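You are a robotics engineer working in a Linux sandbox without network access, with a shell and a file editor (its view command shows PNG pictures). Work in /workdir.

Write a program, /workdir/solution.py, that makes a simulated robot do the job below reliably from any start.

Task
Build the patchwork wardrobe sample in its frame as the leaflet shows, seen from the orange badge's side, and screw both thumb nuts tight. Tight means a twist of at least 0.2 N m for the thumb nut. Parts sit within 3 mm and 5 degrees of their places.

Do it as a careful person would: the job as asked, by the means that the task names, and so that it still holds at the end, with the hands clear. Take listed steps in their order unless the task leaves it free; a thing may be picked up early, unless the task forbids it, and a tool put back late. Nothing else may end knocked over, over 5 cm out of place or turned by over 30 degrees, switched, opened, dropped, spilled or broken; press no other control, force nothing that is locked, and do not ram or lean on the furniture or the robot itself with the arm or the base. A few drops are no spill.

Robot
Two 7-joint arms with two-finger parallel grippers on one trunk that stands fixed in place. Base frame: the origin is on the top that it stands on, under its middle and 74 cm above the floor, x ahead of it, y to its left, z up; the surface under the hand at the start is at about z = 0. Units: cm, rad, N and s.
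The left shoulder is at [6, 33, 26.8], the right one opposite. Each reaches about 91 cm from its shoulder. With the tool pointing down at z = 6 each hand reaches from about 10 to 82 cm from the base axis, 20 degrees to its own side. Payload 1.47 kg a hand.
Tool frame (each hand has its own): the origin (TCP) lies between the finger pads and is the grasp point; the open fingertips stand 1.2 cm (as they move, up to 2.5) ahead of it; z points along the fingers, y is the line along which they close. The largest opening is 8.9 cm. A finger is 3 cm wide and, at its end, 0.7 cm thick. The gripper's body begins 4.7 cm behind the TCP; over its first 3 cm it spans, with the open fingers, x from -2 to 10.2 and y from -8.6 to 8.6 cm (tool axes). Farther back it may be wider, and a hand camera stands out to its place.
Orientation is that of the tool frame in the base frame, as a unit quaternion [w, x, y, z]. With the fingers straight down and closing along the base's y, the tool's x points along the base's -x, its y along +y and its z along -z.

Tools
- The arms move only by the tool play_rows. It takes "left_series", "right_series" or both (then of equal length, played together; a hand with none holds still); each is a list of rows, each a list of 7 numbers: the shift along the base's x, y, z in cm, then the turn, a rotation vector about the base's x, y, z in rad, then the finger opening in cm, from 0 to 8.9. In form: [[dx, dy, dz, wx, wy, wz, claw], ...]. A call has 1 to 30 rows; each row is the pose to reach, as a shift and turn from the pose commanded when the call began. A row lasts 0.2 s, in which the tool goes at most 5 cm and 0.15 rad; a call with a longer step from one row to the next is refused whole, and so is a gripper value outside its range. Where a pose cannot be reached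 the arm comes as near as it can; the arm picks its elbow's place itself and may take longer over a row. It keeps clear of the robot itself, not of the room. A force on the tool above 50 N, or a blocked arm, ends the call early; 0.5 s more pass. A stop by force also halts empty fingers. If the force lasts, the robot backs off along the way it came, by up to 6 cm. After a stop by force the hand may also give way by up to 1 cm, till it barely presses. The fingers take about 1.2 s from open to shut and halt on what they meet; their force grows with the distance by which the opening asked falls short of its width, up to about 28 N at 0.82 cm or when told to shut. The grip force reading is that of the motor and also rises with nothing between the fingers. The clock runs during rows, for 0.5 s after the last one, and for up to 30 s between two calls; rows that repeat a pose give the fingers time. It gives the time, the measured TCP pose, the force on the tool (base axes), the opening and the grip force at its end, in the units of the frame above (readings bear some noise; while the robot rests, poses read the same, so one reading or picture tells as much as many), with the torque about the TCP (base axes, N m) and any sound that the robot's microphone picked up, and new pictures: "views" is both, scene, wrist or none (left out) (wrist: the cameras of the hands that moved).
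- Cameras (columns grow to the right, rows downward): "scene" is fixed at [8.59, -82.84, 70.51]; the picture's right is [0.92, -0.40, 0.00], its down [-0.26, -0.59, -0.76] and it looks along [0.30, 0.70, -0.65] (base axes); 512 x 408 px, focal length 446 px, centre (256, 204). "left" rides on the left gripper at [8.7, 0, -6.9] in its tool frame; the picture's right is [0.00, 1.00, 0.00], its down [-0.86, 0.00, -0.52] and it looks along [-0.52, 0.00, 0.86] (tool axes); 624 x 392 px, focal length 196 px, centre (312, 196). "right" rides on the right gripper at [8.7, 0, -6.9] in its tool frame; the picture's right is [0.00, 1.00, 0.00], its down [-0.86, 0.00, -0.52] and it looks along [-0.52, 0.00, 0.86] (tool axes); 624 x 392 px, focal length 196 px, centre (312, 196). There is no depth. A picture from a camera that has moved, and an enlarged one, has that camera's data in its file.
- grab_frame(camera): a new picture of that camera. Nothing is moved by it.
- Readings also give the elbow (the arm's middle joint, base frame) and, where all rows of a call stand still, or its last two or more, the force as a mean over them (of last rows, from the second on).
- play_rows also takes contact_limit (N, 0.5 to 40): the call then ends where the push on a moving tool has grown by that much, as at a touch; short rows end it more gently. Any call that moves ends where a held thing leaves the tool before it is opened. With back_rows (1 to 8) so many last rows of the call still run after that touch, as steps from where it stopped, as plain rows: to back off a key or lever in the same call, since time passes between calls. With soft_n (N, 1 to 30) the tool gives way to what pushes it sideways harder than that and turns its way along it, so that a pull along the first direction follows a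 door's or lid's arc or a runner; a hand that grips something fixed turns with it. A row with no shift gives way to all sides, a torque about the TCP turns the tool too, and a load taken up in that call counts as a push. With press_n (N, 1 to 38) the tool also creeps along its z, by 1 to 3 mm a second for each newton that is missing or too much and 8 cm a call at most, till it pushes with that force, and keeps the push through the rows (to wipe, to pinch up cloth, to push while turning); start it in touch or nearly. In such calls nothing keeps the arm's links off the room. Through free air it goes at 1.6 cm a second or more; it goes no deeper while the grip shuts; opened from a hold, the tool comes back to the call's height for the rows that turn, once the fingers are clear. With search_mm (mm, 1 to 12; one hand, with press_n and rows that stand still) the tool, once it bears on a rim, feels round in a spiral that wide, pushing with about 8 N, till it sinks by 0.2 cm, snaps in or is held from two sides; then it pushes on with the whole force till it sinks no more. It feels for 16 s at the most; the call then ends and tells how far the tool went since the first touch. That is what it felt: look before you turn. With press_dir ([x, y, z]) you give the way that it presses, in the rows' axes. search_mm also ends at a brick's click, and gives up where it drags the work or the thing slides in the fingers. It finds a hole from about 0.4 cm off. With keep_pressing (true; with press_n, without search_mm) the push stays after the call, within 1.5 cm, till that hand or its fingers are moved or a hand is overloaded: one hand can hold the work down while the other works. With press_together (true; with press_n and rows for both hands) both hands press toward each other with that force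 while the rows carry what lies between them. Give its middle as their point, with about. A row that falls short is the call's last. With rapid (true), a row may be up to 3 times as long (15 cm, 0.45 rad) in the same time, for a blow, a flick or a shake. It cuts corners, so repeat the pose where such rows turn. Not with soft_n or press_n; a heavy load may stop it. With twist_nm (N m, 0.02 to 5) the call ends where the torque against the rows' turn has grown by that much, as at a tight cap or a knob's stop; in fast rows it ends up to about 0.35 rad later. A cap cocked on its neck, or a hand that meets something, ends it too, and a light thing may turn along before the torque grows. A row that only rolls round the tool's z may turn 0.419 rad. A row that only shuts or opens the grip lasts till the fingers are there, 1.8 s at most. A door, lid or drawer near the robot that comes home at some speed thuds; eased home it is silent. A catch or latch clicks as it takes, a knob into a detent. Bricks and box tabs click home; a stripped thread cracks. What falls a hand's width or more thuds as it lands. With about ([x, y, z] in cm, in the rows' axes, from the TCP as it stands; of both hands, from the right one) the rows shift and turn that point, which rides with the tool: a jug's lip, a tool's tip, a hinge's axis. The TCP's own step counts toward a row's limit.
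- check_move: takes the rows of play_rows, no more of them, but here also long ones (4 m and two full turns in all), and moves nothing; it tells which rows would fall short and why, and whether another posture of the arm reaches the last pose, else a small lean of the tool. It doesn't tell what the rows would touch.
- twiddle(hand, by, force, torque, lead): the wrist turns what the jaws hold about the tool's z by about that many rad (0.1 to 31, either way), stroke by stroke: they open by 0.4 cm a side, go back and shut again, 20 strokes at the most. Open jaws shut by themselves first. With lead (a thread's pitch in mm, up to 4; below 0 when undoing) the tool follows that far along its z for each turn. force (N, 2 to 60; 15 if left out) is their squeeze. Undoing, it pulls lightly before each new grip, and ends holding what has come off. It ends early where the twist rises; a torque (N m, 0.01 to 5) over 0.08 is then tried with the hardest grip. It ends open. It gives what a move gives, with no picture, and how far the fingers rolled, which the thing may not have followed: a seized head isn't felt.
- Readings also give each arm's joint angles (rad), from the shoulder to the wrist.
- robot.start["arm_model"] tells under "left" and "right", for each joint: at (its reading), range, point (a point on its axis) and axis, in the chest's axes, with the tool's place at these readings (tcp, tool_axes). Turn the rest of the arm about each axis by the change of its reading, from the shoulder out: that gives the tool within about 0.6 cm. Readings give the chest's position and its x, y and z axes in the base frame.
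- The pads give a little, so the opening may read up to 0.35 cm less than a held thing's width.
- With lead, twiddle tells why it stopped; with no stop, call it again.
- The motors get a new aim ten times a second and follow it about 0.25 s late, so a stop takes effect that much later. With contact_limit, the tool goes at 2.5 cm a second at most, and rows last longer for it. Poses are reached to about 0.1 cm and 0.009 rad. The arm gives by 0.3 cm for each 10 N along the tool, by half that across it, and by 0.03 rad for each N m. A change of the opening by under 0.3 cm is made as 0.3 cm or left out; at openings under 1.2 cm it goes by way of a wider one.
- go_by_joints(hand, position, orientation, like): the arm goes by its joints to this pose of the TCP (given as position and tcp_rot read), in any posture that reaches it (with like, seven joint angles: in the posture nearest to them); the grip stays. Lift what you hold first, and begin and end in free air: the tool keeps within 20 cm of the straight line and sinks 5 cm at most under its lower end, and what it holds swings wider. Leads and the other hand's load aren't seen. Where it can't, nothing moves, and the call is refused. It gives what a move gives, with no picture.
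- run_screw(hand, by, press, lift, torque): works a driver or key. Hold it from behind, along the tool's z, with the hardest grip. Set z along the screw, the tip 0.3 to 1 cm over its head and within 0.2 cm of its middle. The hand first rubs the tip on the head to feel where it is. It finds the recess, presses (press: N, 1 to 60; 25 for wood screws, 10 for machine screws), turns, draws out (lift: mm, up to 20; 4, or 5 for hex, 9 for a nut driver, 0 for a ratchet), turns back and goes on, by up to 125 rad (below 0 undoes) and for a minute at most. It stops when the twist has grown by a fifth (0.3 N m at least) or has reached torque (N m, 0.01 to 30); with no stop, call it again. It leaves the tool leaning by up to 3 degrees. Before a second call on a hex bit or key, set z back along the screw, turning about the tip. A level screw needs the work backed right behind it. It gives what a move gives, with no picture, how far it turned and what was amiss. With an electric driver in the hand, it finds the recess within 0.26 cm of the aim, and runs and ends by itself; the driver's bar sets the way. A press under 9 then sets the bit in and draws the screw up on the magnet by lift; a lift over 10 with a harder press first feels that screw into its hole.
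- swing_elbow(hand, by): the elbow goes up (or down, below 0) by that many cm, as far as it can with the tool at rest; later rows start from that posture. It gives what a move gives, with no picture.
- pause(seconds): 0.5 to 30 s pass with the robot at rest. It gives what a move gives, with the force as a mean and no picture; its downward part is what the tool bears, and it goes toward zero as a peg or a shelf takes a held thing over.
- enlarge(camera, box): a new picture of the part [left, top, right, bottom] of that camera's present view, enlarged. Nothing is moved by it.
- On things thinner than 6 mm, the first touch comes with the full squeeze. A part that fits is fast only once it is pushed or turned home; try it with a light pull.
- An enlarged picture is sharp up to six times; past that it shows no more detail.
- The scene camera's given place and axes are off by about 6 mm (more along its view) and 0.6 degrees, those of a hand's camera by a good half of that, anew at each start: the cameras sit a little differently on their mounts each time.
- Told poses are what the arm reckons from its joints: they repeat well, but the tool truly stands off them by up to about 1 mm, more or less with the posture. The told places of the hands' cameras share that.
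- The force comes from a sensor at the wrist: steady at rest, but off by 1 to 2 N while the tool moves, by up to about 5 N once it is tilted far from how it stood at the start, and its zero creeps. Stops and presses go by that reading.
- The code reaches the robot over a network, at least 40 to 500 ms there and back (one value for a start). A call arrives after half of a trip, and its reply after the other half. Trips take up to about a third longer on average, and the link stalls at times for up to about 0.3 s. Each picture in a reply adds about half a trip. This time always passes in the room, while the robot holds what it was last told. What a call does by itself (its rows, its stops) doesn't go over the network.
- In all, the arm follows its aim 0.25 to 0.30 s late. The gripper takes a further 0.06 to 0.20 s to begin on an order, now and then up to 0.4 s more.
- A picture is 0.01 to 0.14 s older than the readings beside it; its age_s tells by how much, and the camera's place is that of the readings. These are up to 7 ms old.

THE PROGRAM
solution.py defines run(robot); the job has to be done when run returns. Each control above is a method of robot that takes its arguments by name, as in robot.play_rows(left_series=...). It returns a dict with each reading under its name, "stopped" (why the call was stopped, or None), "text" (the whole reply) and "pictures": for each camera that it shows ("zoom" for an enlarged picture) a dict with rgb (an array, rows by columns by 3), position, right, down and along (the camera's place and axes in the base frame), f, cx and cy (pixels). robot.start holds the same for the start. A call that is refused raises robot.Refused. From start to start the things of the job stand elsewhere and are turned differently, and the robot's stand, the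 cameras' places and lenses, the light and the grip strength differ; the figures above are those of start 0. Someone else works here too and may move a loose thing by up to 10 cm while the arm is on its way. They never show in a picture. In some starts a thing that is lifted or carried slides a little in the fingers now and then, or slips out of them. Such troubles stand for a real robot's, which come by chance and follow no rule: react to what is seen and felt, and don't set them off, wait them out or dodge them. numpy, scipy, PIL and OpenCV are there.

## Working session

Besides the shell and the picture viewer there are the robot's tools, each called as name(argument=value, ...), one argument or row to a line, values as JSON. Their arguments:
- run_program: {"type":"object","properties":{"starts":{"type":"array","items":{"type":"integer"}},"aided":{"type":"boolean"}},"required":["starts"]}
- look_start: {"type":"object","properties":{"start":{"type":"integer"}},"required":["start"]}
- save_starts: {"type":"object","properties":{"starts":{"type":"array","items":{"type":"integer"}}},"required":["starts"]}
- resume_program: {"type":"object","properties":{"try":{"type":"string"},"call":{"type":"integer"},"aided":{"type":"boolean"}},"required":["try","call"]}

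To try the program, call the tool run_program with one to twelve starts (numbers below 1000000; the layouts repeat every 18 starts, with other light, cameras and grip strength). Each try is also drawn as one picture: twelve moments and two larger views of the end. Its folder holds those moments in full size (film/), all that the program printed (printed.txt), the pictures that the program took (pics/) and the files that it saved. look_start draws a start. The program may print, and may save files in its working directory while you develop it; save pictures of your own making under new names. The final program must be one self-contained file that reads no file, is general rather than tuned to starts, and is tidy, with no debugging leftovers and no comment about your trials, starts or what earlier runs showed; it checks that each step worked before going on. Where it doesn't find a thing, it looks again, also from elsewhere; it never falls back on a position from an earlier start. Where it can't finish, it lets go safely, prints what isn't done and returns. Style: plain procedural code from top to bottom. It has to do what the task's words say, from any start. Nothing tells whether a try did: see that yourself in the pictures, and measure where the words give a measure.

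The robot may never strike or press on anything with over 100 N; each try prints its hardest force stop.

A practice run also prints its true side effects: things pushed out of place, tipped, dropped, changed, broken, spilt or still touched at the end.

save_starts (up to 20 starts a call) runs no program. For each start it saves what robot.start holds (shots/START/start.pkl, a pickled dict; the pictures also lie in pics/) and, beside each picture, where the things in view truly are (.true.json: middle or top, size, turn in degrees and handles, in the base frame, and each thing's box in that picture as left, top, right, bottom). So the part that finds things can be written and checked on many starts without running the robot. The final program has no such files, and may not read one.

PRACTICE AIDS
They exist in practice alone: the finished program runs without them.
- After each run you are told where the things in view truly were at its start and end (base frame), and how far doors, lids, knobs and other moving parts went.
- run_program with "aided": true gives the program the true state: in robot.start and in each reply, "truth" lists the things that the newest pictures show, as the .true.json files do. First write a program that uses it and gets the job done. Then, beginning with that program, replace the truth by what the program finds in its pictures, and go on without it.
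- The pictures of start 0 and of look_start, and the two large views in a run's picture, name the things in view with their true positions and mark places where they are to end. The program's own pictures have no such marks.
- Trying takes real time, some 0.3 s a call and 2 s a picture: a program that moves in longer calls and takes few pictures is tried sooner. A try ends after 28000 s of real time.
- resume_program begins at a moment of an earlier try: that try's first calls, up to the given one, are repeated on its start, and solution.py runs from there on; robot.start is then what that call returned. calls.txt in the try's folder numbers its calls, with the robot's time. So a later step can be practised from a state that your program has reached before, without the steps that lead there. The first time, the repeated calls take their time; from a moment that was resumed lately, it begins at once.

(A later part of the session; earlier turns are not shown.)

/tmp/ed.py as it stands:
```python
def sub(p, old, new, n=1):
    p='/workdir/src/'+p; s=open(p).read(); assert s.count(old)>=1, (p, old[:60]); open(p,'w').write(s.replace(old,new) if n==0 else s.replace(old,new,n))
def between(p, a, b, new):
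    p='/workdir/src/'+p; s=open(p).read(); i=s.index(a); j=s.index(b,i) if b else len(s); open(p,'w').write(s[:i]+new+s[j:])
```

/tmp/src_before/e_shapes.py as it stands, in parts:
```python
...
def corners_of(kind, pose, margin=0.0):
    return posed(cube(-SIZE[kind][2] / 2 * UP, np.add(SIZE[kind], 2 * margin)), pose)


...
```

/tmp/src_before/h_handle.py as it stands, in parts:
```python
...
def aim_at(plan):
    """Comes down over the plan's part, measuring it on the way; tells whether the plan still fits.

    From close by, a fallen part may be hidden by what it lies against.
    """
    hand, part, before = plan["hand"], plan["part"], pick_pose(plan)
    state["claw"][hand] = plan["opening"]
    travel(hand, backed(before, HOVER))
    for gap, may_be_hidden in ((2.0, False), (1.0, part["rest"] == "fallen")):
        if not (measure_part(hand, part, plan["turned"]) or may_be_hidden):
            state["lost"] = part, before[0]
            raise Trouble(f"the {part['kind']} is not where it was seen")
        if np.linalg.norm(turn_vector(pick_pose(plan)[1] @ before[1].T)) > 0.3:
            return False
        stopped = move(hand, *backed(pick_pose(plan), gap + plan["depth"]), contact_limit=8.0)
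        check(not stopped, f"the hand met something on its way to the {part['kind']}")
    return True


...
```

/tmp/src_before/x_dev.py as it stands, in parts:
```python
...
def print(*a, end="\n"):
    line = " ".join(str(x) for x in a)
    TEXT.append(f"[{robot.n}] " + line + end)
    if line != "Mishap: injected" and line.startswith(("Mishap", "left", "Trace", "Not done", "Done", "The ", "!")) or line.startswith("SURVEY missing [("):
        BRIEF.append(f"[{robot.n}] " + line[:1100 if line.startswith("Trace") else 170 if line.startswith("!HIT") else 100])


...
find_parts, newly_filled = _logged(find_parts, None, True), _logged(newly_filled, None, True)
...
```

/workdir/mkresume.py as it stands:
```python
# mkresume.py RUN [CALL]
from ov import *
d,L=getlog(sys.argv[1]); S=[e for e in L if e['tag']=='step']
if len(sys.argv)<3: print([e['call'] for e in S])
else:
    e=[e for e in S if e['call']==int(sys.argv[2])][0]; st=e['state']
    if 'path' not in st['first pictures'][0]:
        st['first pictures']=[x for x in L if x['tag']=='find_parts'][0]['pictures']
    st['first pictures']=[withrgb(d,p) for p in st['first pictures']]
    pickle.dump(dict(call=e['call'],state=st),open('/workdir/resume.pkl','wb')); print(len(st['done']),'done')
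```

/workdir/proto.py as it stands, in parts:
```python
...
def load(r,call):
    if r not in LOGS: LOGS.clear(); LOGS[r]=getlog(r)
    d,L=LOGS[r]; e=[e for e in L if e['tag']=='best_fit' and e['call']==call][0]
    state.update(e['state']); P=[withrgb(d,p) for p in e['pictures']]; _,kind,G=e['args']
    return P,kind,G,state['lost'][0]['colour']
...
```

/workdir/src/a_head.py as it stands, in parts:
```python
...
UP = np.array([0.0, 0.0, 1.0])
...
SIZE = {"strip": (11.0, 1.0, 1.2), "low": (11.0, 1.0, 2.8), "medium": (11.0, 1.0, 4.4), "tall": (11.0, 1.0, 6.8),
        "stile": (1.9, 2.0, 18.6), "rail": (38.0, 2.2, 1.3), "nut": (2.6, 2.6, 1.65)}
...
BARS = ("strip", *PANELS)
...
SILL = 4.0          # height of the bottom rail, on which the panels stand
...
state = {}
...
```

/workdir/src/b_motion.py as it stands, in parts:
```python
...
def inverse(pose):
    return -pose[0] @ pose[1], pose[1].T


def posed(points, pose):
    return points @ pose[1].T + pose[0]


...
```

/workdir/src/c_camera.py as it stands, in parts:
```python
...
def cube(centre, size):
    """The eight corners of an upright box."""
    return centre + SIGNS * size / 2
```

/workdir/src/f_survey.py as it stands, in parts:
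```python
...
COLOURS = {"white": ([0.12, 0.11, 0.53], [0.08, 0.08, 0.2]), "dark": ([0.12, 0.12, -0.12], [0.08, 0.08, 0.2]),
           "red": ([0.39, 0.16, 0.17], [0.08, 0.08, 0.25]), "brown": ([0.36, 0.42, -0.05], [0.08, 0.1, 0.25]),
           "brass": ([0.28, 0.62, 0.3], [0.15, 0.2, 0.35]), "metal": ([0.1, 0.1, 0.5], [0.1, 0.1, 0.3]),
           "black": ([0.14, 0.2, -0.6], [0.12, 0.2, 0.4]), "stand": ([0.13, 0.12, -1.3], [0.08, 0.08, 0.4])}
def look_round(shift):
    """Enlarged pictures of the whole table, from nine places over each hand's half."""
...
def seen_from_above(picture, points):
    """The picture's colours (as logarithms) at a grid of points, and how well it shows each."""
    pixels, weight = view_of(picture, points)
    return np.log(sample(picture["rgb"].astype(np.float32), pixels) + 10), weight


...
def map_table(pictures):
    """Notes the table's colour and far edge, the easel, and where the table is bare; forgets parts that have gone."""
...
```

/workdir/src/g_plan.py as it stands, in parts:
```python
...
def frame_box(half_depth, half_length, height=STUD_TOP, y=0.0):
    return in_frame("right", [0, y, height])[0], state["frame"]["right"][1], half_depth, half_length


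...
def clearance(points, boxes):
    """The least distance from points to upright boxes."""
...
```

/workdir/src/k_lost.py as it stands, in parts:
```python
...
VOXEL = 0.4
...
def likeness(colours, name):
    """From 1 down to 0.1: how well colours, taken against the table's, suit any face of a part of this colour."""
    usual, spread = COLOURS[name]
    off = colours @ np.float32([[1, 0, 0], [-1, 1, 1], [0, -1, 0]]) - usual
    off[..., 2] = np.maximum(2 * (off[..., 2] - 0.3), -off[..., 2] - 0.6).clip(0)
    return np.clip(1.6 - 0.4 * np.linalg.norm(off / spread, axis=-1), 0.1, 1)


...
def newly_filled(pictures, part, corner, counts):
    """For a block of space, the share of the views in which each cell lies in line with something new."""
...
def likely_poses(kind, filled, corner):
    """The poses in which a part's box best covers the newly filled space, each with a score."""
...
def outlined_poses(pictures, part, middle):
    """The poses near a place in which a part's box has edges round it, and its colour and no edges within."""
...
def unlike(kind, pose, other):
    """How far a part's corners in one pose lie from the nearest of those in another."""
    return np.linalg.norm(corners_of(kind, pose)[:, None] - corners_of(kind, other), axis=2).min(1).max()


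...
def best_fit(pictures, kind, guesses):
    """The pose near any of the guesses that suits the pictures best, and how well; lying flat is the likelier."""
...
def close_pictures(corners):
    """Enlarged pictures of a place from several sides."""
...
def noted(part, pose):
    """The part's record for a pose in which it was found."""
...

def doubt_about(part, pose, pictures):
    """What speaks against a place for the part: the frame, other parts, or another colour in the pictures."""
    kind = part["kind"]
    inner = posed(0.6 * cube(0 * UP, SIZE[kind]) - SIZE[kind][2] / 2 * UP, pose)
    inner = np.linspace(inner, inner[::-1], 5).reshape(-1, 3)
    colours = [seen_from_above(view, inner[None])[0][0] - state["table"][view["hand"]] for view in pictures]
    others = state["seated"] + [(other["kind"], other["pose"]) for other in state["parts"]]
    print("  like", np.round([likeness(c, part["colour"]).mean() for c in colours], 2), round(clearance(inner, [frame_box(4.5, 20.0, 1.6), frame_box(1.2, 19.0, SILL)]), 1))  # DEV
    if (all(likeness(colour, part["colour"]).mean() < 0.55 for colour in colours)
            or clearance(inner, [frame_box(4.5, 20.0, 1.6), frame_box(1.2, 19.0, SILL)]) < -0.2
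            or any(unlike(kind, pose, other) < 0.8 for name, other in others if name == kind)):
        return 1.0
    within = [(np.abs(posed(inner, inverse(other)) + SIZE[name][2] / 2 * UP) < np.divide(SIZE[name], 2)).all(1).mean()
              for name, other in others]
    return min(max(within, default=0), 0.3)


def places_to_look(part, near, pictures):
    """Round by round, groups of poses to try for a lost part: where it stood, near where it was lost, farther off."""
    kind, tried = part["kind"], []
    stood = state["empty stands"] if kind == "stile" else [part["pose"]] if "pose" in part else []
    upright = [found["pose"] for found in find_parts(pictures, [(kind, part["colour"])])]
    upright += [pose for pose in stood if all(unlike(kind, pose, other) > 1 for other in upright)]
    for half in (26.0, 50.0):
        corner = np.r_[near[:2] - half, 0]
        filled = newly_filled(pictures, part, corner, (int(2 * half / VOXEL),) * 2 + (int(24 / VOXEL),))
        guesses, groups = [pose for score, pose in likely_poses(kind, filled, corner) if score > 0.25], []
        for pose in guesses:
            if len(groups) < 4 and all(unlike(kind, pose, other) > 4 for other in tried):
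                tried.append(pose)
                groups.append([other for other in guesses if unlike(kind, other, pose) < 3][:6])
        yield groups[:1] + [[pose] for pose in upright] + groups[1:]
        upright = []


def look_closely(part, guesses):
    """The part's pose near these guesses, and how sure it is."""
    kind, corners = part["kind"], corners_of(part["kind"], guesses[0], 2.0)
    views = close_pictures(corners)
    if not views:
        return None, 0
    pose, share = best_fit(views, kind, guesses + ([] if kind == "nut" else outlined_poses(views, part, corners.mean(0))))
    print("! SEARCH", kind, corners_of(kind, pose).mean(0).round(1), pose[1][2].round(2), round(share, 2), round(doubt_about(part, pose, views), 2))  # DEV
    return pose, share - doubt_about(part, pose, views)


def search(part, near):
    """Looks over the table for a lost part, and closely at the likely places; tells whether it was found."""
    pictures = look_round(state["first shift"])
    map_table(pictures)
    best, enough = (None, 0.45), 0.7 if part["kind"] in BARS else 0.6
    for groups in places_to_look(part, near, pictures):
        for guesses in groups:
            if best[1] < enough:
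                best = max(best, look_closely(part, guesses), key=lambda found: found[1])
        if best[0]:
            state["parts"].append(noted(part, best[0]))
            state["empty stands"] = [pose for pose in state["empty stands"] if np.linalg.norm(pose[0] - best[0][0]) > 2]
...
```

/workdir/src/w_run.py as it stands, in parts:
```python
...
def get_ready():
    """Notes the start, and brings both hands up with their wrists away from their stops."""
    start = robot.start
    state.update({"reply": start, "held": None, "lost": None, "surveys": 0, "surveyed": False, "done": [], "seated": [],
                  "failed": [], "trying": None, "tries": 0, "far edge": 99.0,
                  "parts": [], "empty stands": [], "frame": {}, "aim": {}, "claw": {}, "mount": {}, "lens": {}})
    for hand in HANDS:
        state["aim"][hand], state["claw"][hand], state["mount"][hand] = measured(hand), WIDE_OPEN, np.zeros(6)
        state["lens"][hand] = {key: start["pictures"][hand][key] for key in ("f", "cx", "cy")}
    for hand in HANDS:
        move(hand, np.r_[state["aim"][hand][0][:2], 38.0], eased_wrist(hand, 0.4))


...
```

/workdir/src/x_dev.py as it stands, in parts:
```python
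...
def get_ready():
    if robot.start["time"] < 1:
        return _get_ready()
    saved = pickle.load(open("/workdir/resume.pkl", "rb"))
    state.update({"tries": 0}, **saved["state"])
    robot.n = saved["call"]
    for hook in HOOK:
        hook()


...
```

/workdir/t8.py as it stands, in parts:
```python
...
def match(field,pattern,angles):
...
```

```bash
cd /workdir && cat ed.py && cp -r src /tmp/src_before_ctx && python3 - <<'E'
from ed import *
sub('k_lost.py','''    usual, spread = COLOURS[name]
    off = colours @ np.float32([[1, 0, 0], [-1, 1, 1], [0, -1, 0]]) - usual
    off[..., 2] = np.maximum(2 * (off[..., 2] - 0.3), -off[..., 2] - 0.6).clip(0)
    return np.clip(1.6 - 0.4 * np.linalg.norm(off / spread, axis=-1), 0.1, 1)
''','''    def distance(usual, spread):
        off = colours @ np.float32([[1, 0, 0], [-1, 1, 1], [0, -1, 0]]) - usual
        off[..., 2] = np.maximum(2 * (off[..., 2] - 0.3), -off[..., 2] - 0.6).clip(0)
        return np.linalg.norm(off / spread, axis=-1)

    own, from_wood = distance(*COLOURS[name]), distance(*COLOURS["brown"])
    return np.clip(1.6 - 0.4 * own - 0.8 * np.maximum(own - from_wood, 0), 0.1, 1)
''')
E
./build.sh src/x_dev.py; cat > t30.py <<'E'
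# likeness + surroundings for all logged search fits of given kinds
from proto import *
import re
kinds=sys.argv[1].split(',')
for d in sorted(glob.glob('/workdir/runs/0[23]*')):
    r=d.split('/')[-1]
    if int(r[:3])<int(sys.argv[2]) or not os.path.exists(d+'/log.pkl') or not os.path.exists(d+'/dev.txt'): continue
    seen=[]
    for l in open(d+'/dev.txt'):
        m=re.match(r'\[(\d+)\] ! SEARCH (\w+) \[(.*?)\] (\[.*?\]) ([\d.]+)',l)
        if not m or m[2] not in kinds: continue
        mid=np.array(m[3].split(),float)
        if any(np.linalg.norm(mid-s)<0.3 for s in seen): continue
        seen.append(mid)
        try: P,kind,G,colour=load(r,int(m[1]))
        except Exception as ex: continue
        G=[g for g in G if np.linalg.norm(corners_of(kind,g).mean(0)-mid)<3][-4:] or G
        pose,share=best_fit(P,kind,G)
        inner = posed(0.6 * cube(0 * UP, SIZE[kind]) - SIZE[kind][2] / 2 * UP, pose); inner = np.linspace(inner, inner[::-1], 5).reshape(-1, 3)
        C=[seen_from_above(v, inner[None])[0][0] - state["table"][v["hand"]] for v in P]
        print(r[4:],m[1],kind,colour,corners_of(kind,pose).mean(0).round(1),'low',corners_of(kind,pose)[:,2].min().round(1),m[5],round(share,2),np.round([likeness(c,colour).mean() for c in C],2))
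E
sed -i '1i import os' t30.py; time python3 t30.py strip 22 2>&1 | tail -70
```

```text
def sub(p, old, new, n=1):
    p='/workdir/src/'+p; s=open(p).read(); assert s.count(old)>=1, (p, old[:60]); open(p,'w').write(s.replace(old,new) if n==0 else s.replace(old,new,n))
def between(p, a, b, new):
    p='/workdir/src/'+p; s=open(p).read(); i=s.index(a); j=s.index(b,i) if b else len(s); open(p,'w').write(s[:i]+new+s[j:])
start63 353 strip brass [13.9 16.3  0.6] low -0.0 0.79 0.79 [1.   1.   0.99]
start63 437 strip brass [43.1 11.7  0.5] low 0.0 0.93 0.92 [1.   0.62 1.  ]
start63 555 strip brass [32.2 -0.9  4.6] low 4.0 0.37 0.45 [0.1  0.1  0.13 0.97]
start63 565 strip brass [31.2 -3.   0.7] low 0.1 0.48 0.48 [0.1  0.39 0.47]
start63 575 strip brass [31.1 -1.5  0.6] low -0.0 0.32 0.32 [0.14 0.52 0.52]
start63 688 strip brass [10.6 -2.5  0.6] low -0.0 0.85 0.85 [1.   0.98 0.78]
start63 556 strip brass [11.6  1.7  4.1] low -1.4 0.22 0.21 [0.9  0.81 0.47 0.38]
start63 572 strip brass [11.7 -1.5  0.5] low -0.0 0.8 0.8 [0.91 1.   1.   0.75]
start63 918 strip brass [ 7.  -3.3  0.6] low 0.0 0.63 0.58 [0.52 0.92 0.93 0.31]
start63 931 strip brass [ 8.4 -7.4  0.4] low -0.2 0.4 0.72 [0.96 1.   0.89]
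start63 942 strip brass [ 7.4 -1.6  5.5] low -0.0 0.4 0.36 [0.21 0.43 0.47]
start63 1237 strip brass [ 6.9 -3.2  1. ] low -0.9 0.43 0.45 [0.88 1.   0.9 ]
start90 688 strip brass [22.4  0.6  0.5] low -0.0 0.8 0.8 [0.88 0.75 0.89 0.74]
start63 565 strip brass [  8.1 -11.2   0.5] low -0.0 0.71 0.71 [1.   0.82 1.   1.   1.  ]
start107 580 strip brass [11.2 10.2  0.5] low -0.0 0.95 0.94 [1.   0.99 0.98]
start107 666 strip brass [50.2 14.6  0.6] low -0.0 0.83 0.81 [0.99 1.   0.66 1.  ]
start107 778 strip brass [49.6 14.5  0.5] low -0.0 0.79 0.79 [1.   1.   0.58 1.  ]
start107 887 strip brass [30.4 21.5  2.2] low 1.4 0.67 0.67 [0.97 1.   0.91 0.88]
start108 987 strip brass [17.2 -3.   0.5] low -0.0 0.83 0.83 [1.   1.   1.   0.77]
start108 1102 strip brass [26.3 18.6  0.5] low -0.1 0.87 0.87 [1.   0.88 1.  ]
start108 1217 strip brass [ 28.  -10.2   0.5] low -0.0 0.8 0.8 [1.   1.   0.99 0.94]
start109 1295 strip brass [ 21.6 -16.8   0.6] low 0.0 0.74 0.74 [1.   0.91 1.   0.97 1.   1.  ]
start109 1411 strip brass [41.9 -7.6  0.6] low 0.0 0.78 0.77 [0.98 0.67 0.96 0.8 ]
start109 1533 strip brass [19.7  7.2  0.5] low -0.0 0.91 0.9 [1.   0.88 0.99 1.  ]
start114 768 strip brass [ 19.3 -14.7   0.6] low -0.0 0.84 0.84 [1.   1.   0.96 1.   1.   1.  ]
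start114 851 strip brass [ 14.5 -10.5   0.6] low -0.0 0.9 0.9 [1.   1.   0.99]
start114 969 strip brass [14.5 -1.1  0.5] low -0.0 0.85 0.84 [0.89 1.   1.   0.87]
start114 1062 strip brass [ 52.8 -11.3   0.5] low 0.0 0.86 0.85 [1.   0.77 1.   1.  ]
start114 1157 strip brass [12.  -3.5  0.6] low -0.0 0.83 0.83 [0.76 0.99 1.   0.97]
start114 1469 strip brass [23.3  5.2  0.6] low -0.0 0.85 0.85 [1.   0.83 1.   1.  ]
start114 2504 strip brass [ 11.5 -15.    0.6] low -0.1 0.91 0.91 [1.   1.   1.   0.99]
start114 2650 strip brass [23.   2.5  0.6] low -0.0 0.8 0.8 [1.   0.99 1.   1.  ]
start126 318 strip brass [24.1 -5.8  0.6] low 0.0 0.8 0.8 [1.   1.   0.97]
start126 681 strip brass [17.4 -0.6  0.5] low 0.0 0.87 0.87 [0.99 1.   1.   0.9 ]
start133 325 strip brass [25.3 18.6  0.5] low -0.1 0.73 0.73 [1.   1.   1.   1.   0.99 0.68]
start135 349 strip brass [42.1 12.6  0.6] low -0.0 0.91 0.91 [1.   1.   0.46 0.95]
start135 428 strip brass [  3.3 -14.5   0.6] low -0.0 0.96 0.95 [1. 1.]
start143 512 strip brass [17.8 -8.3  0.6] low -0.0 0.65 0.64 [0.99 0.79 0.96 0.87 1.   1.  ]
start133 762 strip brass [23.9 -6.1  0.5] low -0.1 0.82 0.82 [0.96 1.   0.8 ]
start133 855 strip brass [34.1 -9.9  2. ] low 1.3 0.66 0.64 [1.   0.83 0.96 1.  ]
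start133 868 strip brass [ 37.9 -41.4   0.8] low 0.2 0.55 0.55 [0.56 0.82 0.66 0.55]
start133 879 strip brass [31.2 -7.   7.4] low 1.9 0.42 0.42 [1.   0.89 0.36]
start133 893 strip brass [38.8 17.9 -0.1] low -0.8 0.59 0.59 [0.51 0.54 0.51 0.77]
start133 906 strip brass [52.6 22.9  0.6] low -0.2 0.57 0.57 [0.45 0.49 0.58 0.61]
start133 1076 strip brass [48.  21.6  0.6] low -0.2 0.56 0.56 [0.26 0.46 0.64 0.61]
start133 1102 strip brass [ 40.  -10.8   2.5] low 2.0 0.55 0.55 [0.53 0.41 0.51 0.55]
start133 1117 strip brass [48.1 20.5  0.7] low 0.1 0.61 0.61 [0.36 0.6  0.82 0.72]
start133 1143 strip brass [53.3 23.1  0.7] low 0.1 0.68 0.68 [0.66 0.36 0.45 0.34]
start133 1235 strip brass [48.2 20.6  0.1] low -0.4 0.56 0.56 [0.46 0.49 0.65 0.7 ]
start133 1261 strip brass [52.9 21.9  0.5] low -0.4 0.63 0.63 [0.47 0.57 0.59 0.53]
start133 1498 strip brass [ 38.2 -40.5   0.4] low -0.4 0.54 0.54 [0.53 0.83 0.78 0.6 ]
start133 1538 strip brass [52.6 21.8 -0.1] low -0.7 0.61 0.61 [0.55 0.62 0.82 0.46]
start133 1647 strip brass [ 37.9 -40.5   0.8] low 0.2 0.57 0.57 [0.51 0.83 0.71 0.61]
start133 1818 strip brass [53.6 22.1  0.7] low 0.1 0.61 0.61 [0.74 0.36 0.46 0.39]
start133 1976 strip brass [52.4 22.8 -0. ] low -0.7 0.54 0.54 [0.5  0.51 0.78 0.55]
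start133 2056 strip brass [47.6 21.5  0.5] low -0.0 0.54 0.54 [0.52 0.54 0.81 0.66]
start133 2082 strip brass [48.2 20.8  0.6] low -0.2 0.54 0.54 [0.31 0.55 0.71 0.61]
real	4m0.424s
user	3m10.242s
sys	0m30.214s
```

```bash
cd /workdir && (time python3 t30.py low,medium,tall 22 > /tmp/p1.txt 2>&1 &  python3 t30.py nut,stile,rail 22 > /tmp/p2.txt 2>&1; wait); python3 - <<'E'
import re,numpy as np
for f in ('/tmp/p1.txt','/tmp/p2.txt'):
    n=0
    for l in open(f):
        m=re.search(r'\[([^\[\]]*)\]\s*$',l)
        if not m: continue
        v=np.sort(np.array(m[1].split(),float))[-2:].mean(); sh=float(l[:m.start()].split()[-1])
        if v<0.9 or sh<0.6: print(l.strip(), round(v,2))
        else: n+=1
    print('good',n)
E
```

```text
Still running in the background as job /tmp/bash_jobs.1000/4724dfd8756d (pid 10480).
real	4m30.938s
user	3m13.058s
sys	0m32.149s
```

```bash
cd /workdir; cat /tmp/bash_jobs.1000/4724dfd8756d/stdout | tail -70; ls /tmp/bash_jobs.1000/4724dfd8756d/; wc -l /tmp/p1.txt /tmp/p2.txt
```

```text
start76 182 stile metal [ 48.  -49.   10.1] low 0.8 0.63 0.51 [0.99 0.98 1.   1.  ] 1.0
start76 195 stile metal [ 45.6 -47.5  10.1] low 0.8 0.25 0.25 [0.96 1.   1.   0.87] 1.0
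start78 180 stile metal [ 45.6 -38.8  10.2] low 0.9 0.3 0.3 [0.99 1.   1.   0.98] 1.0
start78 193 stile metal [ 48.6 -36.3  10.1] low 0.8 0.33 0.33 [0.98 1.   1.   0.83] 1.0
start78 206 stile metal [ 46.  -38.6  10.1] low 0.8 0.29 0.29 [0.99 1.   1.   0.98] 1.0
start79 184 nut black [42.  31.   0.8] low -0.0 0.86 0.86 [0.83 0.64 0.82 0.64] 0.82
start79 694 nut black [17.   3.6  0.9] low 0.0 0.85 0.85 [0.64 0.7  0.67 0.81] 0.76
start79 786 nut black [29.7  9.9  0.9] low 0.0 0.86 0.81 [0.74 0.67 0.64 0.73] 0.74
start81 184 nut black [37.4 16.3  0.9] low 0.0 0.83 0.82 [0.76 0.69 0.67 0.64] 0.72
start81 304 nut black [40.9  1.   0.9] low 0.0 0.83 0.82 [0.65 0.64 0.64 0.64] 0.64
start81 402 nut black [17.3 20.8  0.8] low 0.0 0.71 0.69 [0.75 0.64 0.67 0.64 0.64 0.64] 0.71
start81 522 nut black [41.4  0.7  0.9] low 0.0 0.82 0.82 [0.83 0.7  0.74 0.72] 0.78
start85 182 nut black [ 40.1 -18.    0.8] low 0.0 0.86 0.83 [0.72 0.84 0.7  0.64] 0.78
start85 473 nut black [27.4  6.6  0.8] low 0.0 0.86 0.86 [0.72 0.77 0.7  0.67] 0.74
start85 1256 nut black [26.8  6.   0.8] low 0.0 0.83 0.81 [0.64 0.76 0.72 0.75] 0.76
start89 393 nut black [15.1 -1.   0.9] low 0.0 0.92 0.91 [0.85 0.74 0.7  0.72] 0.8
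start89 853 nut black [14.7 -1.   0.8] low 0.0 0.89 0.86 [0.76 0.7  0.77 0.71] 0.76
start89 942 nut black [13.7 -0.6  0.6] low -0.5 0.42 0.43 [0.79 0.93 0.92 0.95] 0.94
start89 1117 nut black [14.  -0.8  1.2] low -0.5 0.5 0.55 [0.71 0.92 1.   0.98] 0.99
start89 1217 nut black [56.8 -2.   0.8] low 0.0 0.86 0.86 [0.64 0.64 0.72 0.74] 0.73
start90 411 stile metal [21.1 -4.3  1.5] low -0.6 0.47 0.53 [0.99 1.   1.   1.  ] 1.0
start90 424 stile metal [19.  -5.1  1. ] low -0.0 0.49 0.49 [0.91 1.   1.   0.91] 1.0
start90 437 stile metal [19.1 -5.1  1.3] low -0.7 0.49 0.49 [0.95 1.   1.   0.96] 1.0
start90 519 stile metal [19.7 -0.6  1. ] low 0.0 0.49 0.48 [1.  1.  1.  0.9] 1.0
start90 532 stile metal [17.6 -1.4  1. ] low -0.0 0.52 0.47 [0.96 0.96 1.   0.91] 0.98
start90 545 stile metal [20.7 -0.5  0.9] low -0.1 0.38 0.35 [0.99 0.96 0.95 0.99] 0.99
start90 786 stile metal [ 35.1 -13.7   2.6] low 1.2 0.49 0.51 [1.   0.97 1.   1.  ] 1.0
start90 800 stile metal [ 34.9 -13.8   1.1] low 0.1 0.33 0.33 [0.94 0.87 0.93 0.95] 0.94
start91 180 stile metal [41.5 30.6  3.1] low -0.0 0.44 0.4 [1.   1.   0.99 1.  ] 1.0
start91 207 stile metal [41.7 32.6  1. ] low 0.0 0.32 0.32 [1.   0.82 0.81 0.96] 0.98
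start91 294 stile metal [ 25.4 -47.6  10.1] low 0.8 0.25 0.23 [1.   0.78 0.9  1.  ] 1.0
start91 502 stile metal [35.7 -7.3  9.3] low 0.0 0.4 0.4 [0.98 0.73 0.93 0.99] 0.98
start91 516 stile metal [31.5  0.3 10.1] low 0.8 0.51 0.51 [0.89 0.72 0.85 1.  ] 0.94
start91 604 stile metal [31.6  0.6 10. ] low 0.7 0.46 0.46 [0.84 0.66 0.86 1.  ] 0.93
start91 618 stile metal [36.1 -9.  10.1] low 0.8 0.3 0.3 [0.93 0.91 0.93 0.65] 0.93
start96 182 stile metal [ 42.6 -49.7  10.1] low 0.8 0.27 0.27 [0.99 0.96 0.95 1.  ] 1.0
start96 198 stile metal [  6.4 -24.7  10.1] low 0.8 0.17 0.16 [0.8 1.  1. ] 1.0
start96 215 stile metal [  5.8 -21.6   7.7] low 0.2 0.16 0.16 [0.65 0.85 0.94] 0.9
start96 232 stile metal [  6.1 -23.    5.5] low -1.8 0.14 0.14 [0.78 0.9  0.91] 0.9
start96 319 stile metal [34.8 37.2 10.1] low 0.8 0.57 0.55 [1.   0.91 0.9  0.92] 0.96
start96 333 stile metal [32.1 38.  10.1] low 0.8 0.24 0.24 [0.96 0.99 1.   0.99] 1.0
start96 488 stile metal [41.1  2.3 10.1] low 0.8 0.36 0.36 [0.63 0.92 0.99 0.95] 0.97
start96 501 stile metal [45.2  1.3  9.3] low 0.0 0.24 0.24 [1.   0.9  0.57 0.89] 0.95
start96 518 stile metal [  5.9 -24.7   5.5] low -2.7 0.17 0.2 [0.88 0.99 1.  ] 1.0
start96 532 stile metal [36.3 36.3 10.1] low 0.8 0.21 0.21 [0.87 0.66 1.   0.97] 0.98
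start96 548 stile metal [  7.2 -22.3   8.5] low 0.1 0.19 0.19 [0.8  0.97 1.  ] 0.98
start96 680 stile metal [45.   1.9  9.3] low -0.0 0.26 0.26 [1.   0.93 0.62 0.86] 0.97
start96 718 stile metal [36.5 37.7  9.3] low 0.0 0.17 0.17 [0.94 0.88 0.89 0.95] 0.94
start96 813 stile metal [44.9  0.2  9.3] low 0.0 0.24 0.24 [1.   0.9  0.66 0.93] 0.97
start96 842 stile metal [  6.3 -23.6   7. ] low -1.3 0.16 0.17 [0.75 1.   1.  ] 1.0
start96 872 stile metal [  6.3 -22.7   6.1] low -1.2 0.13 0.13 [0.8  0.91 0.95] 0.93
start96 1028 stile metal [45.2  2.2  9.3] low 0.0 0.2 0.2 [1.   0.86 0.68 0.83] 0.93
start96 1184 stile metal [40.9  2.5  9.3] low 0.0 0.32 0.28 [0.74 0.96 0.96 0.98] 0.97
start96 1209 stile metal [36.2 37.  10.1] low 0.8 0.19 0.19 [0.91 0.81 0.95 0.99] 0.97
start96 1339 stile metal [44.9  2.1  9.3] low 0.0 0.25 0.23 [1.   0.91 0.61 0.93] 0.97
start96 1352 stile metal [41.   2.3 10.1] low 0.8 0.3 0.27 [0.72 0.92 0.97 0.93] 0.95
start96 1368 stile metal [  6.8 -22.6   8.4] low 0.1 0.18 0.16 [0.86 1.   1.  ] 1.0
start96 1511 stile metal [45.   1.9  9.3] low -0.0 0.25 0.25 [1.   0.86 0.58 0.89] 0.94
start96 1667 stile metal [44.7  2.1  9.3] low -0.0 0.25 0.25 [0.98 0.89 0.73 0.9 ] 0.94
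start96 1692 stile metal [35.6 35.8 10.1] low 0.8 0.21 0.21 [0.74 0.96 1.   0.91] 0.98
start99 186 stile metal [40.2 13.   1.1] low 0.2 0.52 0.45 [1.   0.99 1.   1.  ] 1.0
start99 670 stile metal [39.  14.9  1.3] low -0.2 0.59 0.59 [0.98 1.   0.94 1.  ] 1.0
start126 958 nut black [45.3 18.7  1.3] low -0.0 0.35 0.35 [0.75 1.   0.94 1.  ] 1.0
start126 970 nut black [38.6 43.5  0.8] low 0.0 0.0 0.0 [0.89 0.53 0.59 0.64] 0.76
start126 983 nut black [44.1 20.4 -0.3] low -1.7 0.3 0.33 [0.4 1.  1.  1. ] 1.0
start126 997 nut black [45.3 -5.3  0.5] low -0.8 0.5 0.5 [0.94 0.97 0.96 0.89] 0.96
start126 1011 nut black [44.  -6.  -1.9] low -3.2 0.36 0.37 [0.96 0.95 0.99 0.34] 0.98
start126 1026 nut black [45.3 11.5  0.7] low -0.7 0.43 0.43 [0.89 0.99 1.   0.89] 1.0
start132 791 nut black [ 19.4 -49.2   0.8] low 0.0 0.91 0.91 [0.73 0.86 0.75 0.77] 0.82
good 36
pid
rc
stderr
stdout
waiter
   85 /tmp/p1.txt
  109 /tmp/p2.txt
  194 total
```

```bash
cd /workdir; grep -E " (low|medium|tall) [a-z]+ \[" /tmp/bash_jobs.1000/4724dfd8756d/stdout | cut -c6- | head -60
```

```text
108 239 tall dark [41.9 26.4  4.7] low 1.4 0.74 0.36 [1. 1. 1. 1.] 1.0
108 428 tall dark [36.1 32.9  2.7] low -0.9 0.28 0.28 [0.45 0.11 0.1  0.15] 0.3
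108 441 tall dark [41.5 25.7  3.4] low -0.0 0.12 0.12 [1. 1. 1. 1.] 1.0
108 454 tall dark [35.9 31.1  5.5] low 0.0 0.19 0.19 [0.41 0.16 0.18 0.32] 0.36
108 467 tall dark [37.2 34.3  5.5] low -0.0 0.22 0.21 [0.4  0.33 0.33 0.25] 0.36
108 481 tall dark [36.  33.   5.6] low 2.1 0.25 0.25 [0.31 0.1  0.1  0.24] 0.28
108 494 tall dark [36.3 32.8  5.7] low 2.0 0.25 0.25 [0.66 0.14 0.19 0.41] 0.54
108 508 tall dark [36.3 30.7  5.5] low 0.0 0.24 0.24 [0.7  0.23 0.26 0.68] 0.69
108 704 tall dark [43.8 28.6  7.7] low 2.1 0.12 0.12 [0.67 0.38 1.   0.98] 0.99
108 716 tall dark [23.5 53.1  2.8] low -1.2 0.27 0.27 [0.72 0.87 0.25 0.71] 0.8
108 729 tall dark [41.8 29.3  3.4] low -0.0 0.21 0.2 [0.85 0.87 0.96 0.96] 0.96
108 742 tall dark [42.4 29.6  5.5] low -0.0 0.14 0.14 [0.47 0.32 0.96 0.96] 0.96
108 1445 medium brown [ 30.1 -26.    0.4] low -1.9 0.38 0.39 [1. 1. 1. 1.] 1.0
108 1458 medium brown [ 29.5 -25.8   2.9] low 0.2 0.25 0.25 [1.   1.   1.   0.98] 1.0
108 1497 medium brown [ 30.2 -29.5   6.4] low 0.7 0.24 0.24 [1.   1.   0.34 0.82] 1.0
108 1510 medium brown [ 31.1 -27.1   6.4] low 0.5 0.24 0.24 [1. 1. 1. 1.] 1.0
108 1920 tall white [ 29.2 -28.5   3.4] low 0.0 0.17 0.16 [1.   1.   1.   0.96] 1.0
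108 1933 tall white [ 35.4 -27.6   0.5] low 0.0 0.15 0.15 [0.75 0.82 0.84 0.77] 0.83
108 1956 tall white [ 25.7 -27.6   5.9] low 2.3 0.24 0.24 [1.   1.   0.82 1.   0.98] 1.0
108 1969 tall white [ 27.9 -28.8   3.4] low 0.0 0.19 0.19 [1. 1. 1. 1.] 1.0
133 530 medium brown [ 28.2 -42.1   2. ] low -0.7 0.27 0.26 [0.98 0.71 0.73 0.86] 0.92
133 556 medium brown [ 27.2 -41.1   0.5] low 0.0 0.36 0.36 [1.   0.98 0.98 1.  ] 1.0
133 582 medium brown [ 29.5 -37.7   6.6] low 1.1 0.29 0.28 [0.32 0.77 0.96 0.98] 0.97
133 609 medium brown [ 28.8 -41.8   5.5] low 0.0 0.32 0.32 [0.97 0.86 0.81 0.88] 0.92
133 736 medium brown [ 30.2 -36.2   5.5] low 0.0 0.28 0.26 [0.23 0.28 0.99 0.98] 0.98
133 749 medium brown [ 27.7 -36.6   6. ] low 0.4 0.26 0.26 [0.26 0.32 0.93 1.  ] 0.97
133 764 medium brown [48.5 20.7  2.1] low -0.1 0.37 0.35 [0.99 1.   0.77 0.95] 1.0
133 777 medium brown [ 27.5 -41.9   0.4] low -1.9 0.38 0.38 [1.   0.97 0.97 1.  ] 1.0
133 791 medium brown [44.8 19.4  2.9] low 0.5 0.33 0.33 [1.   0.95 0.74 0.91] 0.98
133 921 medium brown [ 30.2 -36.2   5.5] low 0.0 0.29 0.26 [0.19 0.19 0.98 0.99] 0.98
133 934 medium brown [ 27.5 -36.4   5.5] low 0.0 0.27 0.27 [0.37 0.42 1.   1.  ] 1.0
133 949 medium brown [48.5 20.8  2.2] low -0.1 0.39 0.39 [1.   1.   0.72 0.95] 1.0
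133 975 medium brown [ 29.4 -37.7   6.6] low 1.1 0.28 0.27 [0.32 0.78 0.97 0.98] 0.98
133 1126 medium brown [ 27.6 -42.2   4.9] low 2.0 0.27 0.27 [1. 1. 1. 1.] 1.0
133 1139 medium brown [ 29.3 -37.9   5.5] low 0.0 0.24 0.24 [0.82 0.79 1.   0.99] 1.0
133 1166 medium brown [ 28.9 -40.3   2.2] low -1.0 0.32 0.32 [0.93 0.73 0.82 0.97] 0.95
133 1349 medium brown [48.2 21.6  2.1] low -0.1 0.36 0.36 [0.98 0.96 0.71 1.  ] 0.99
133 1362 medium brown [45.1 19.3  2.8] low 0.5 0.39 0.23 [1.   0.96 0.5  0.91] 0.98
133 1376 medium brown [ 28.8 -40.    2.2] low 0.0 0.27 0.27 [0.94 0.78 0.84 0.99] 0.96
133 1546 medium brown [ 27.5 -41.6  -0.2] low -2.8 0.26 0.26 [1.   0.65 0.56 1.  ] 1.0
133 1695 medium brown [ 29.  -40.    2.2] low -0.0 0.32 0.29 [0.81 0.73 0.77 0.94] 0.88
133 1708 medium brown [ 28.2 -42.4   2.2] low 0.0 0.23 0.23 [0.98 0.75 0.65 0.88] 0.93
133 1747 medium brown [ 29.2 -40.6   3.5] low 0.2 0.31 0.31 [0.93 0.74 0.8  0.95] 0.94
```

```bash
cd /workdir && python3 - <<'E'
from ed import *
between('k_lost.py','def doubt_about','def places_to_look','''def doubt_about(part, pose, pictures):
    """What speaks against a place for the part: the frame, other parts, another colour, or an earlier miss there."""
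    kind = part["kind"]
    inner = posed(0.6 * cube(0 * UP, SIZE[kind]) - SIZE[kind][2] / 2 * UP, pose)
    inner = np.linspace(inner, inner[::-1], 5).reshape(-1, 3)
    others = state["seated"] + [(other["kind"], other["pose"]) for other in state["parts"]]
    if (clearance(inner, [frame_box(4.5, 20.0, 1.6), frame_box(1.2, 19.0, SILL)]) < -0.2
            or any(unlike(kind, pose, other) < 0.8 for name, other in others if name == kind)):
        return 1.0
    within = [(np.abs(posed(inner, inverse(other)) + SIZE[name][2] / 2 * UP) < np.divide(SIZE[name], 2)).all(1).mean()
              for name, other in others]
    colours = [seen_from_above(view, inner[None])[0][0] - state["table"][view["hand"]] for view in pictures]
    alike = np.mean(sorted(likeness(colour, part["colour"]).mean() for colour in colours)[-2:])
    misses = sum(unlike(kind, pose, other) < 2 for name, other in state["missed"] if name == kind)
    print("  like", round(alike, 2), misses)  # DEV
    return (min(max(within, default=0), 0.3) + 1.2 * max((0.65 if kind == "nut" else 0.9) - alike, 0)
            + 0.1 * min(misses, 2))


''')
between('k_lost.py','def places_to_look',None,'''def places_to_look(part, near, pictures):
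    """Groups of poses to try for a lost part: near where it was lost, where it stood, and then farther off."""
    kind, tried = part["kind"], []
    stood = state["empty stands"] if kind == "stile" else [part["pose"]] if "pose" in part else []
    upright = [found["pose"] for found in find_parts(pictures, [(kind, part["colour"])])]
    upright += [pose for pose in stood if all(unlike(kind, pose, other) > 1 for other in upright)]
    for half in (26.0, 50.0):
        corner = np.r_[near[:2] - half, 0]
        filled = newly_filled(pictures, part, corner, (int(2 * half / VOXEL),) * 2 + (int(24 / VOXEL),))
        guesses, groups = [pose for score, pose in likely_poses(kind, filled, corner) if score > 0.25], []
        for pose in guesses:
            if len(groups) < 4 and all(unlike(kind, pose, other) > 4 for other in tried):
                tried.append(pose)
                groups.append([other for other in guesses if unlike(kind, other, pose) < 3][:6])
        yield from groups[:1] + [[pose] for pose in upright] + groups[1:]
        upright = []


def look_closely(part, guesses):
    """The part's pose near these guesses, and how sure it is."""
    kind, corners = part["kind"], corners_of(part["kind"], guesses[0], 2.0)
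    views = close_pictures(corners)
    if not views:
        return None, 0
    pose, share = best_fit(views, kind, guesses + ([] if kind == "nut" else outlined_poses(views, part, corners.mean(0))))
    print("! SEARCH", kind, corners_of(kind, pose).mean(0).round(1), pose[1][2].round(2), round(share, 2), round(doubt_about(part, pose, views), 2))  # DEV
    return pose, share - doubt_about(part, pose, views)


def search(part, near):
    """Looks over the table for a lost part, and closely at the likely places; tells whether it was found."""
    pictures = look_round(state["first shift"])
    map_table(pictures)
    pose, sureness = None, 0.45
    for number, guesses in enumerate(places_to_look(part, near, pictures)):
        pose, sureness = max((pose, sureness), look_closely(part, guesses), key=lambda found: found[1])
        if sureness > (0.7 if part["kind"] in BARS and number < 2 else 0.6):
            break
    if pose:
        state["parts"].append(noted(part, pose))
        state["empty stands"] = [stand for stand in state["empty stands"] if np.linalg.norm(stand[0] - pose[0]) > 2]
    return bool(pose)


''')
sub('h_handle.py','''            state["lost"] = part, before[0]
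''','''            state["lost"] = part, before[0]
            state["missed"].append((part["kind"], part["pose"]))
''')
sub('w_run.py','"failed": [], "trying"','"failed": [], "missed": [], "trying"')
sub('x_dev.py','state.update({"tries": 0}, **saved["state"])','state.update({"tries": 0, "missed": []}, **saved["state"])')
E
./build.sh src/x_dev.py; python3 mkresume.py 036_start133; tail -c 300 src/k_lost.py | cat -A | tail -4; head -c 100 src/m_right.py
```

```text
[462, 530, 545, 547, 616, 648, 656, 679, 693, 695, 762, 781, 783, 920, 950, 976, 1005, 1007, 1143, 1152, 1275, 1284, 1407, 1416, 1552, 1564, 1701, 1711, 1831, 1840, 1976, 1987, 2109, 2118, 2240, 2249, 2373, 2441]
        state["empty stands"] = [stand for stand in state["empty stands"] if np.linalg.norm(stand[0] - pose[0]) > 2]$
    return bool(pose)$
$
$
# ---------------------------------------------------------------- setting a fallen part upright aga
```

```bash
cd /workdir && python3 mkresume.py 036_start133 1005; sed -n '1003,1008p' runs/036_start133/calls.txt | cut -c1-150
```

```text
13 done
1003 1639.8 s play_rows
1004 1640.6 s play_rows
1005 1641.4 s play_rows
1006 1643.1 s play_rows
1007 1643.9 s play_rows
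1008 1651.3 s play_rows
```

resume_program(
  try="036_start133",
  call=1005,
)

```text
start 133: the program ran to its end; ended at 3744 s after 1411 calls; force stops 0; side effects: none; picture: runs/037_start133/film.png
truly, at the start (base frame, cm): grooved stile middle [51.9, 34.3, 10.6], turned -82.0 degrees; grooved stile middle [38.8, -55.1, 10.6], turned -72.0 degrees; tall panel middle [52.6, 22.5, 4.0], turned -74.0 degrees; trim strip middle [17.2, 16.8, 0.6], turned -69.0 degrees; medium panel middle [28.5, -40.7, 2.8], turned -92.0 degrees; trim strip middle [22.7, 1.8, 0.6], turned -113.0 degrees; low panel middle [17.1, -28.0, 1.4], turned -83.0 degrees; medium panel middle [48.0, 21.2, 2.8], turned -74.0 degrees; trim strip middle [23.1, -24.1, 0.6], turned -92.0 degrees; tall panel middle [38.1, -41.1, 4.0], turned -92.0 degrees; trim strip middle [54.9, -10.6, 0.6], turned -3.0 degrees; low panel middle [18.6, 37.8, 1.4], turned 177.0 degrees; medium panel middle [43.4, 19.8, 2.8], turned -74.0 degrees; trim strip middle [18.4, -10.4, 0.6], turned -107.0 degrees; low panel middle [34.2, 17.2, 2.0], turned -74.0 degrees; trim strip middle [10.4, 6.1, 0.6], turned 96.0 degrees
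truly, at the end (base frame, cm): grooved stile middle [40.5, -5.0, 11.6], turned -90.0 degrees; grooved stile middle [40.5, -17.0, 11.6], turned -90.0 degrees; tall panel middle [40.5, 1.0, 7.4], turned -90.0 degrees; trim strip middle [40.5, -11.0, 9.0], turned -90.0 degrees; medium panel middle [35.1, 42.4, 0.5], turned 9.0 degrees; trim strip middle [40.6, 1.0, 11.4], turned -90.0 degrees; low panel middle [40.5, 1.0, 14.6], turned -90.0 degrees; medium panel middle [40.5, -10.9, 6.2], turned -90.0 degrees; trim strip middle [40.5, -11.0, 17.0], turned -90.0 degrees; tall panel middle [40.5, -11.0, 13.0], turned -90.0 degrees; trim strip middle [40.6, -22.9, 9.0], turned 90.0 degrees; low panel middle [40.6, -10.9, 19.0], turned -90.0 degrees; medium panel middle [40.5, -22.9, 6.2], turned -90.0 degrees; trim strip middle [40.6, -22.9, 13.0], turned -90.0 degrees; low panel middle [40.5, -22.9, 11.0], turned -90.0 degrees; trim strip middle [40.5, 1.0, 12.6], turned 91.0 degrees
[-0.   -0.99 -0.1 ] 0.75 0.0
[1082] !PLAN ('strip', 'brass', -1) right [31.8  5.9  0.5] 3.2 hand_over 1736.6
[1096] ! OVER strip [-0.03  0.09  0.23] [-0.02 -0.02 -0.01] [0.93 0.52 0.62 0.64 0.54]
[1125] Mishap: the strip did not come up: stopped in row 7 (right hand): the held thing left the tool; the 
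[1202] ! SEARCH strip [20.   0.1  0.6] [ 0. -0.  1.] 0.82 0.0
[1323] Mishap: the low is not in its seat
[1394] ! SEARCH low [10.4  1.2  5.1] [ 0.53  0.74 -0.41] 0.14 0.1
[1409] ! SEARCH low [13.4 34.8  3.9] [ 0.78 -0.63  0.08] 0.33 0.0
[1422] ! SEARCH low [12.3 37.4  4. ] [ 0.79 -0.61 -0.07] 0.3 0.0
[1436] ! SEARCH low [13.8 34.2  4.3] [-0.7  -0.59 -0.39] 0.31 0.0
[1446] ! SEARCH low [-0.3 31.2  3. ] [-0.06 -1.    0.04] 0.32 0.0
[1446] The low was not found again.
[1493] Mishap: no part for the next step is at hand
[1553] SURVEY missing [('low', 'white')] [('rail', 0.69), ('nut', 0.37), ('nut', 0.36)]
[1623] ! SEARCH low [  9.5 -32.5   6.4] [ 1.    0.   -0.01] 0.3 0.0
[1637] ! SEARCH low [  1.4 -36.7   2.7] [ 0.56 -0.24  0.79] 0.35 0.0
[1646] ! SEARCH low [ 1.3 37.6  6. ] [ 0.75 -0.43  0.5 ] 0.32 0.0
[1646] The low was not found again.
[1646] Mishap: no part for the next step is at hand
[1705] SURVEY missing [('low', 'white')] [('rail', 0.69), ('nut', 0.37), ('nut', 0.36)]
[1772] ! SEARCH low [ 9.3 35.6  5.5] [1.   0.   0.01] 0.39 0.0
[1785] ! SEARCH low [10.4 35.1  5.5] [-1.  0.  0.] 0.28 0.0
[1796] ! SEARCH low [ 8.  36.8  5.5] [-1.  0. -0.] 0.34 0.0
[1805] ! SEARCH low [ 3.1 38.9  5.8] [-0.78  0.11  0.62] 0.27 0.0
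...
[2259] ! SEARCH low [13.8 34.5  4.4] [-0.76 -0.58 -0.29] 0.29 0.0
[2273] ! SEARCH low [13.5 33.7  3.8] [ 0.75  0.58 -0.31] 0.3 0.0
[2286] ! SEARCH low [12.4 36.8  3.5] [-0.79 -0.61  0.11] 0.28 0.0
[2294] ! SEARCH low [ 0.5 32.4  4.6] [ 0.68  0.27 -0.68] 0.75 0.0
[2356] Mishap: the low lies out of the fingers' reach
[2416] Trace Traceback (most recent call last):
  File "solution.py", line 2321, in run
    _run(Counting(r))
    ~~~~^^^^^^^^^^^^^
  File "solution.py", line 2225, in run
    if not works(carry_on):
           ~~~~~^^^^^^^^^^
  File "solution.py", line 2211, in works
    action(*arguments)
    ~~~~~~^^^^^^^^^^^^
  File "solution.py", line 2195, in carry_on
    survey()
    ~~~~~~^^
  File "solution.py", line 2102, in survey
    print("SURVEY missing", missing, [(p["kind"], round(float(p["score"]), 2)) for p in state["parts"][-3:]])  # DEV
                                                              ~^^^^^^^^^
KeyError: 'score'
```

```bash
cd /workdir && grep -v -E "CANNOT|ELBOW" runs/036_start133/dev.txt | awk -F'[][]' '$2>=630 && $2<=700' | cut -c1-200;  grep -v -E "CANNOT|ELBOW" runs/037_start133/dev.txt | awk -F'[][]' '$2>=1202 && $2<=1330' | cut -c1-200; grep -o "medium panel middle[^;]*" runs/036_start133/printed.txt | head
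```

```text
[632] ! OVER medium [ 0.13  0.03 -0.03] [ 0.    0.03 -0.02] [0.93 0.43 0.38 0.3  0.28]
[635]   over None [0.0, -0.2, 0.5] [0.9, 0.5, -0.3] 1.01
[643] HELD medium [-0.188  0.021  0.038  0.002 -0.017  0.004] 0.96 0.96
[645]   down 1.15 [ 0.01 -0.01] [0.0, 0.0, -0.2] stopped in row 9 (left hand): the force on the tool changed by as much
[645] Mishap: the way down to the table is blocked
[652] HELD medium [ 0.171 -0.042  0.234 -0.001  0.115 -0.   ] 0.72 0.92
[654]   down 0.04 [ 0.01 -0.01] [0.3, -0.3, -0.1] stopped in row 14 (left hand): the force on the tool changed by as muc
[658] PLAN ('medium', 'brown', 1) left [17.   0.1  4.4] 1.2 set_in 1055.5
[661] PART medium [ 0.    0.   -0.06 -0.  ] [0.95 0.81] table
[663] PART medium [ 0.03 -0.01 -0.04 -0.  ] [0.88 0.81] table
[665]   down 0.01 [0.02 0.01] [-0.2, -0.1, -0.2] None
[666]   gap 1.01 1.0
[672] HELD medium [ 0.014  0.062 -0.     0.001 -0.001  0.005] 0.95 0.95
[673] FRAME [0.04 0.06] 1.0
[676]   level [-0.3, -0.1, -0.6] None
[677]   down -0.02 [ 0.03 -0.05] [-1.1, 0.7, 3.3] None
[681] PLAN ('strip', 'brass', 1) left [ 18.2 -10.4   1.2] 0.8 set_in 1093.6
[684] PART strip [-0.03  0.08 -0.    0.  ] [0.79] table
[686] PART strip [ 0.03 -0.01 -0.02 -0.01] [0.95] table
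[688]   down -0.02 [0.05 0.03] [-0.1, 0.0, -0.4] None
[689]   gap 1.01 1.0
[691] SHORT [27.73 -3.49 31.7 ] [0.895, -0.187, 0.124, 1.984, 0.026, 1.344, -0.414] ['stopped in row 11 (left hand): the held thing left the tool; the commanded pose is now the measured one']
[691] Mishap: the left hand did not get to [30. -0. 28.]: stopped in row 11 (left hand): the held thing left the tool; the commanded pose is now the measured one
[1202]   like 1.0 0
[1202] ! SEARCH strip [20.   0.1  0.6] [ 0. -0.  1.] 0.82 0.0
[1202]   like 1.0 0
[1204] PLAN ('strip', 'brass', -1) right [20.   0.1  1.2] 1.3 set_in 1925.5
[1209] PART strip [ 0.08  0.   -0.04 -0.01] [0.88] table
[1211] PART strip [ 0.01 -0.03 -0.04  0.  ] [0.86] table
[1213]   down 0.0 [-0.01  0.02] [-0.5, 0.5, 0.7] None
[1214]   gap 1.01 1.0
[1221] HELD strip [ 0.034 -0.035  0.07  -0.    -0.002 -0.002] 1.0 1.0
[1222] FRAME [ 0.02 -0.08] 1.0
[1225]   level [-0.5, 0.5, 0.3] None
[1226]   down -0.11 [-0.    0.03] [-1.5, 0.3, 4.0] None
[1230] PLAN ('tall', 'red', -1) right [ 33.2 -40.9   7.4] 1.0 set_in 1986.5
[1234] PART tall [-0.    0.13 -0.   -0.01] [0.7  0.95] rack
[1236] PART tall [ 0.01  0.01 -0.01 -0.01] [0.7  0.86] rack
[1238]   down 0.0 [-0.02  0.06] [-0.7, 0.2, 0.7] None
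[1239]   gap 1.01 1.0
[1245] HELD tall [-0.062 -0.018  0.055 -0.003 -0.009 -0.002] 0.96 0.96
[1246] FRAME [ 0.06 -0.08] 1.0
[1249]   level [-0.4, 0.5, 0.3] None
[1250]   down -0.07 [0.04 0.02] [-2.3, 0.3, 4.6] None
[1271] PLAN ('low', 'white', 1) right [ 17.  -27.9   2.8] 2.3 put_down 2031.8
[1275] PART low [0.05 0.1  0.03 0.01] [1.   0.81] table
[1277] PART low [-0.   -0.04  0.   -0.  ] [1.   0.62] table
[1279]   down -0.04 [ 0.02 -0.01] [-0.7, 0.3, 1.3] None
[1280]   gap 1.01 1.0
[1287]   down -0.04 [0.03 0.01] [-0.4, 0.4, 1.9] stopped in row 14 (right hand): the force on the tool changed by as mu
[1293] PLAN ('low', 'white', 1) left [14.  -2.9  2.8] 0.8 set_in 2088.1
[1297] PART low [ 0.04 -0.15  0.02 -0.01] [0.74 0.74] table
[1299] PART low [-0.01 -0.03  0.04  0.  ] [0.67 0.67] table
[1301]   down 0.0 [ 0.01 -0.05] [0.2, 0.3, -0.3] None
[1302]   gap 1.01 1.0
[1308] HELD low [-0.086  0.089 -0.114 -0.003  0.003  0.003] 0.8 0.9
[1309] FRAME [0.06 0.04] 1.0
[1312]   level [-0.1, 0.4, 0.2] None
[1313]   down -0.26 [-0.01 -0.04] [-0.5, -2.2, 1.0] None
[1317] SEATED 0.0 0.0
[1320]   down -0.18 [0.03 0.01] [0.3, 0.3, 0.1] None
[1323] SEATED 0.0 0.0
[1323] Mishap: the low is not in its seat
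```

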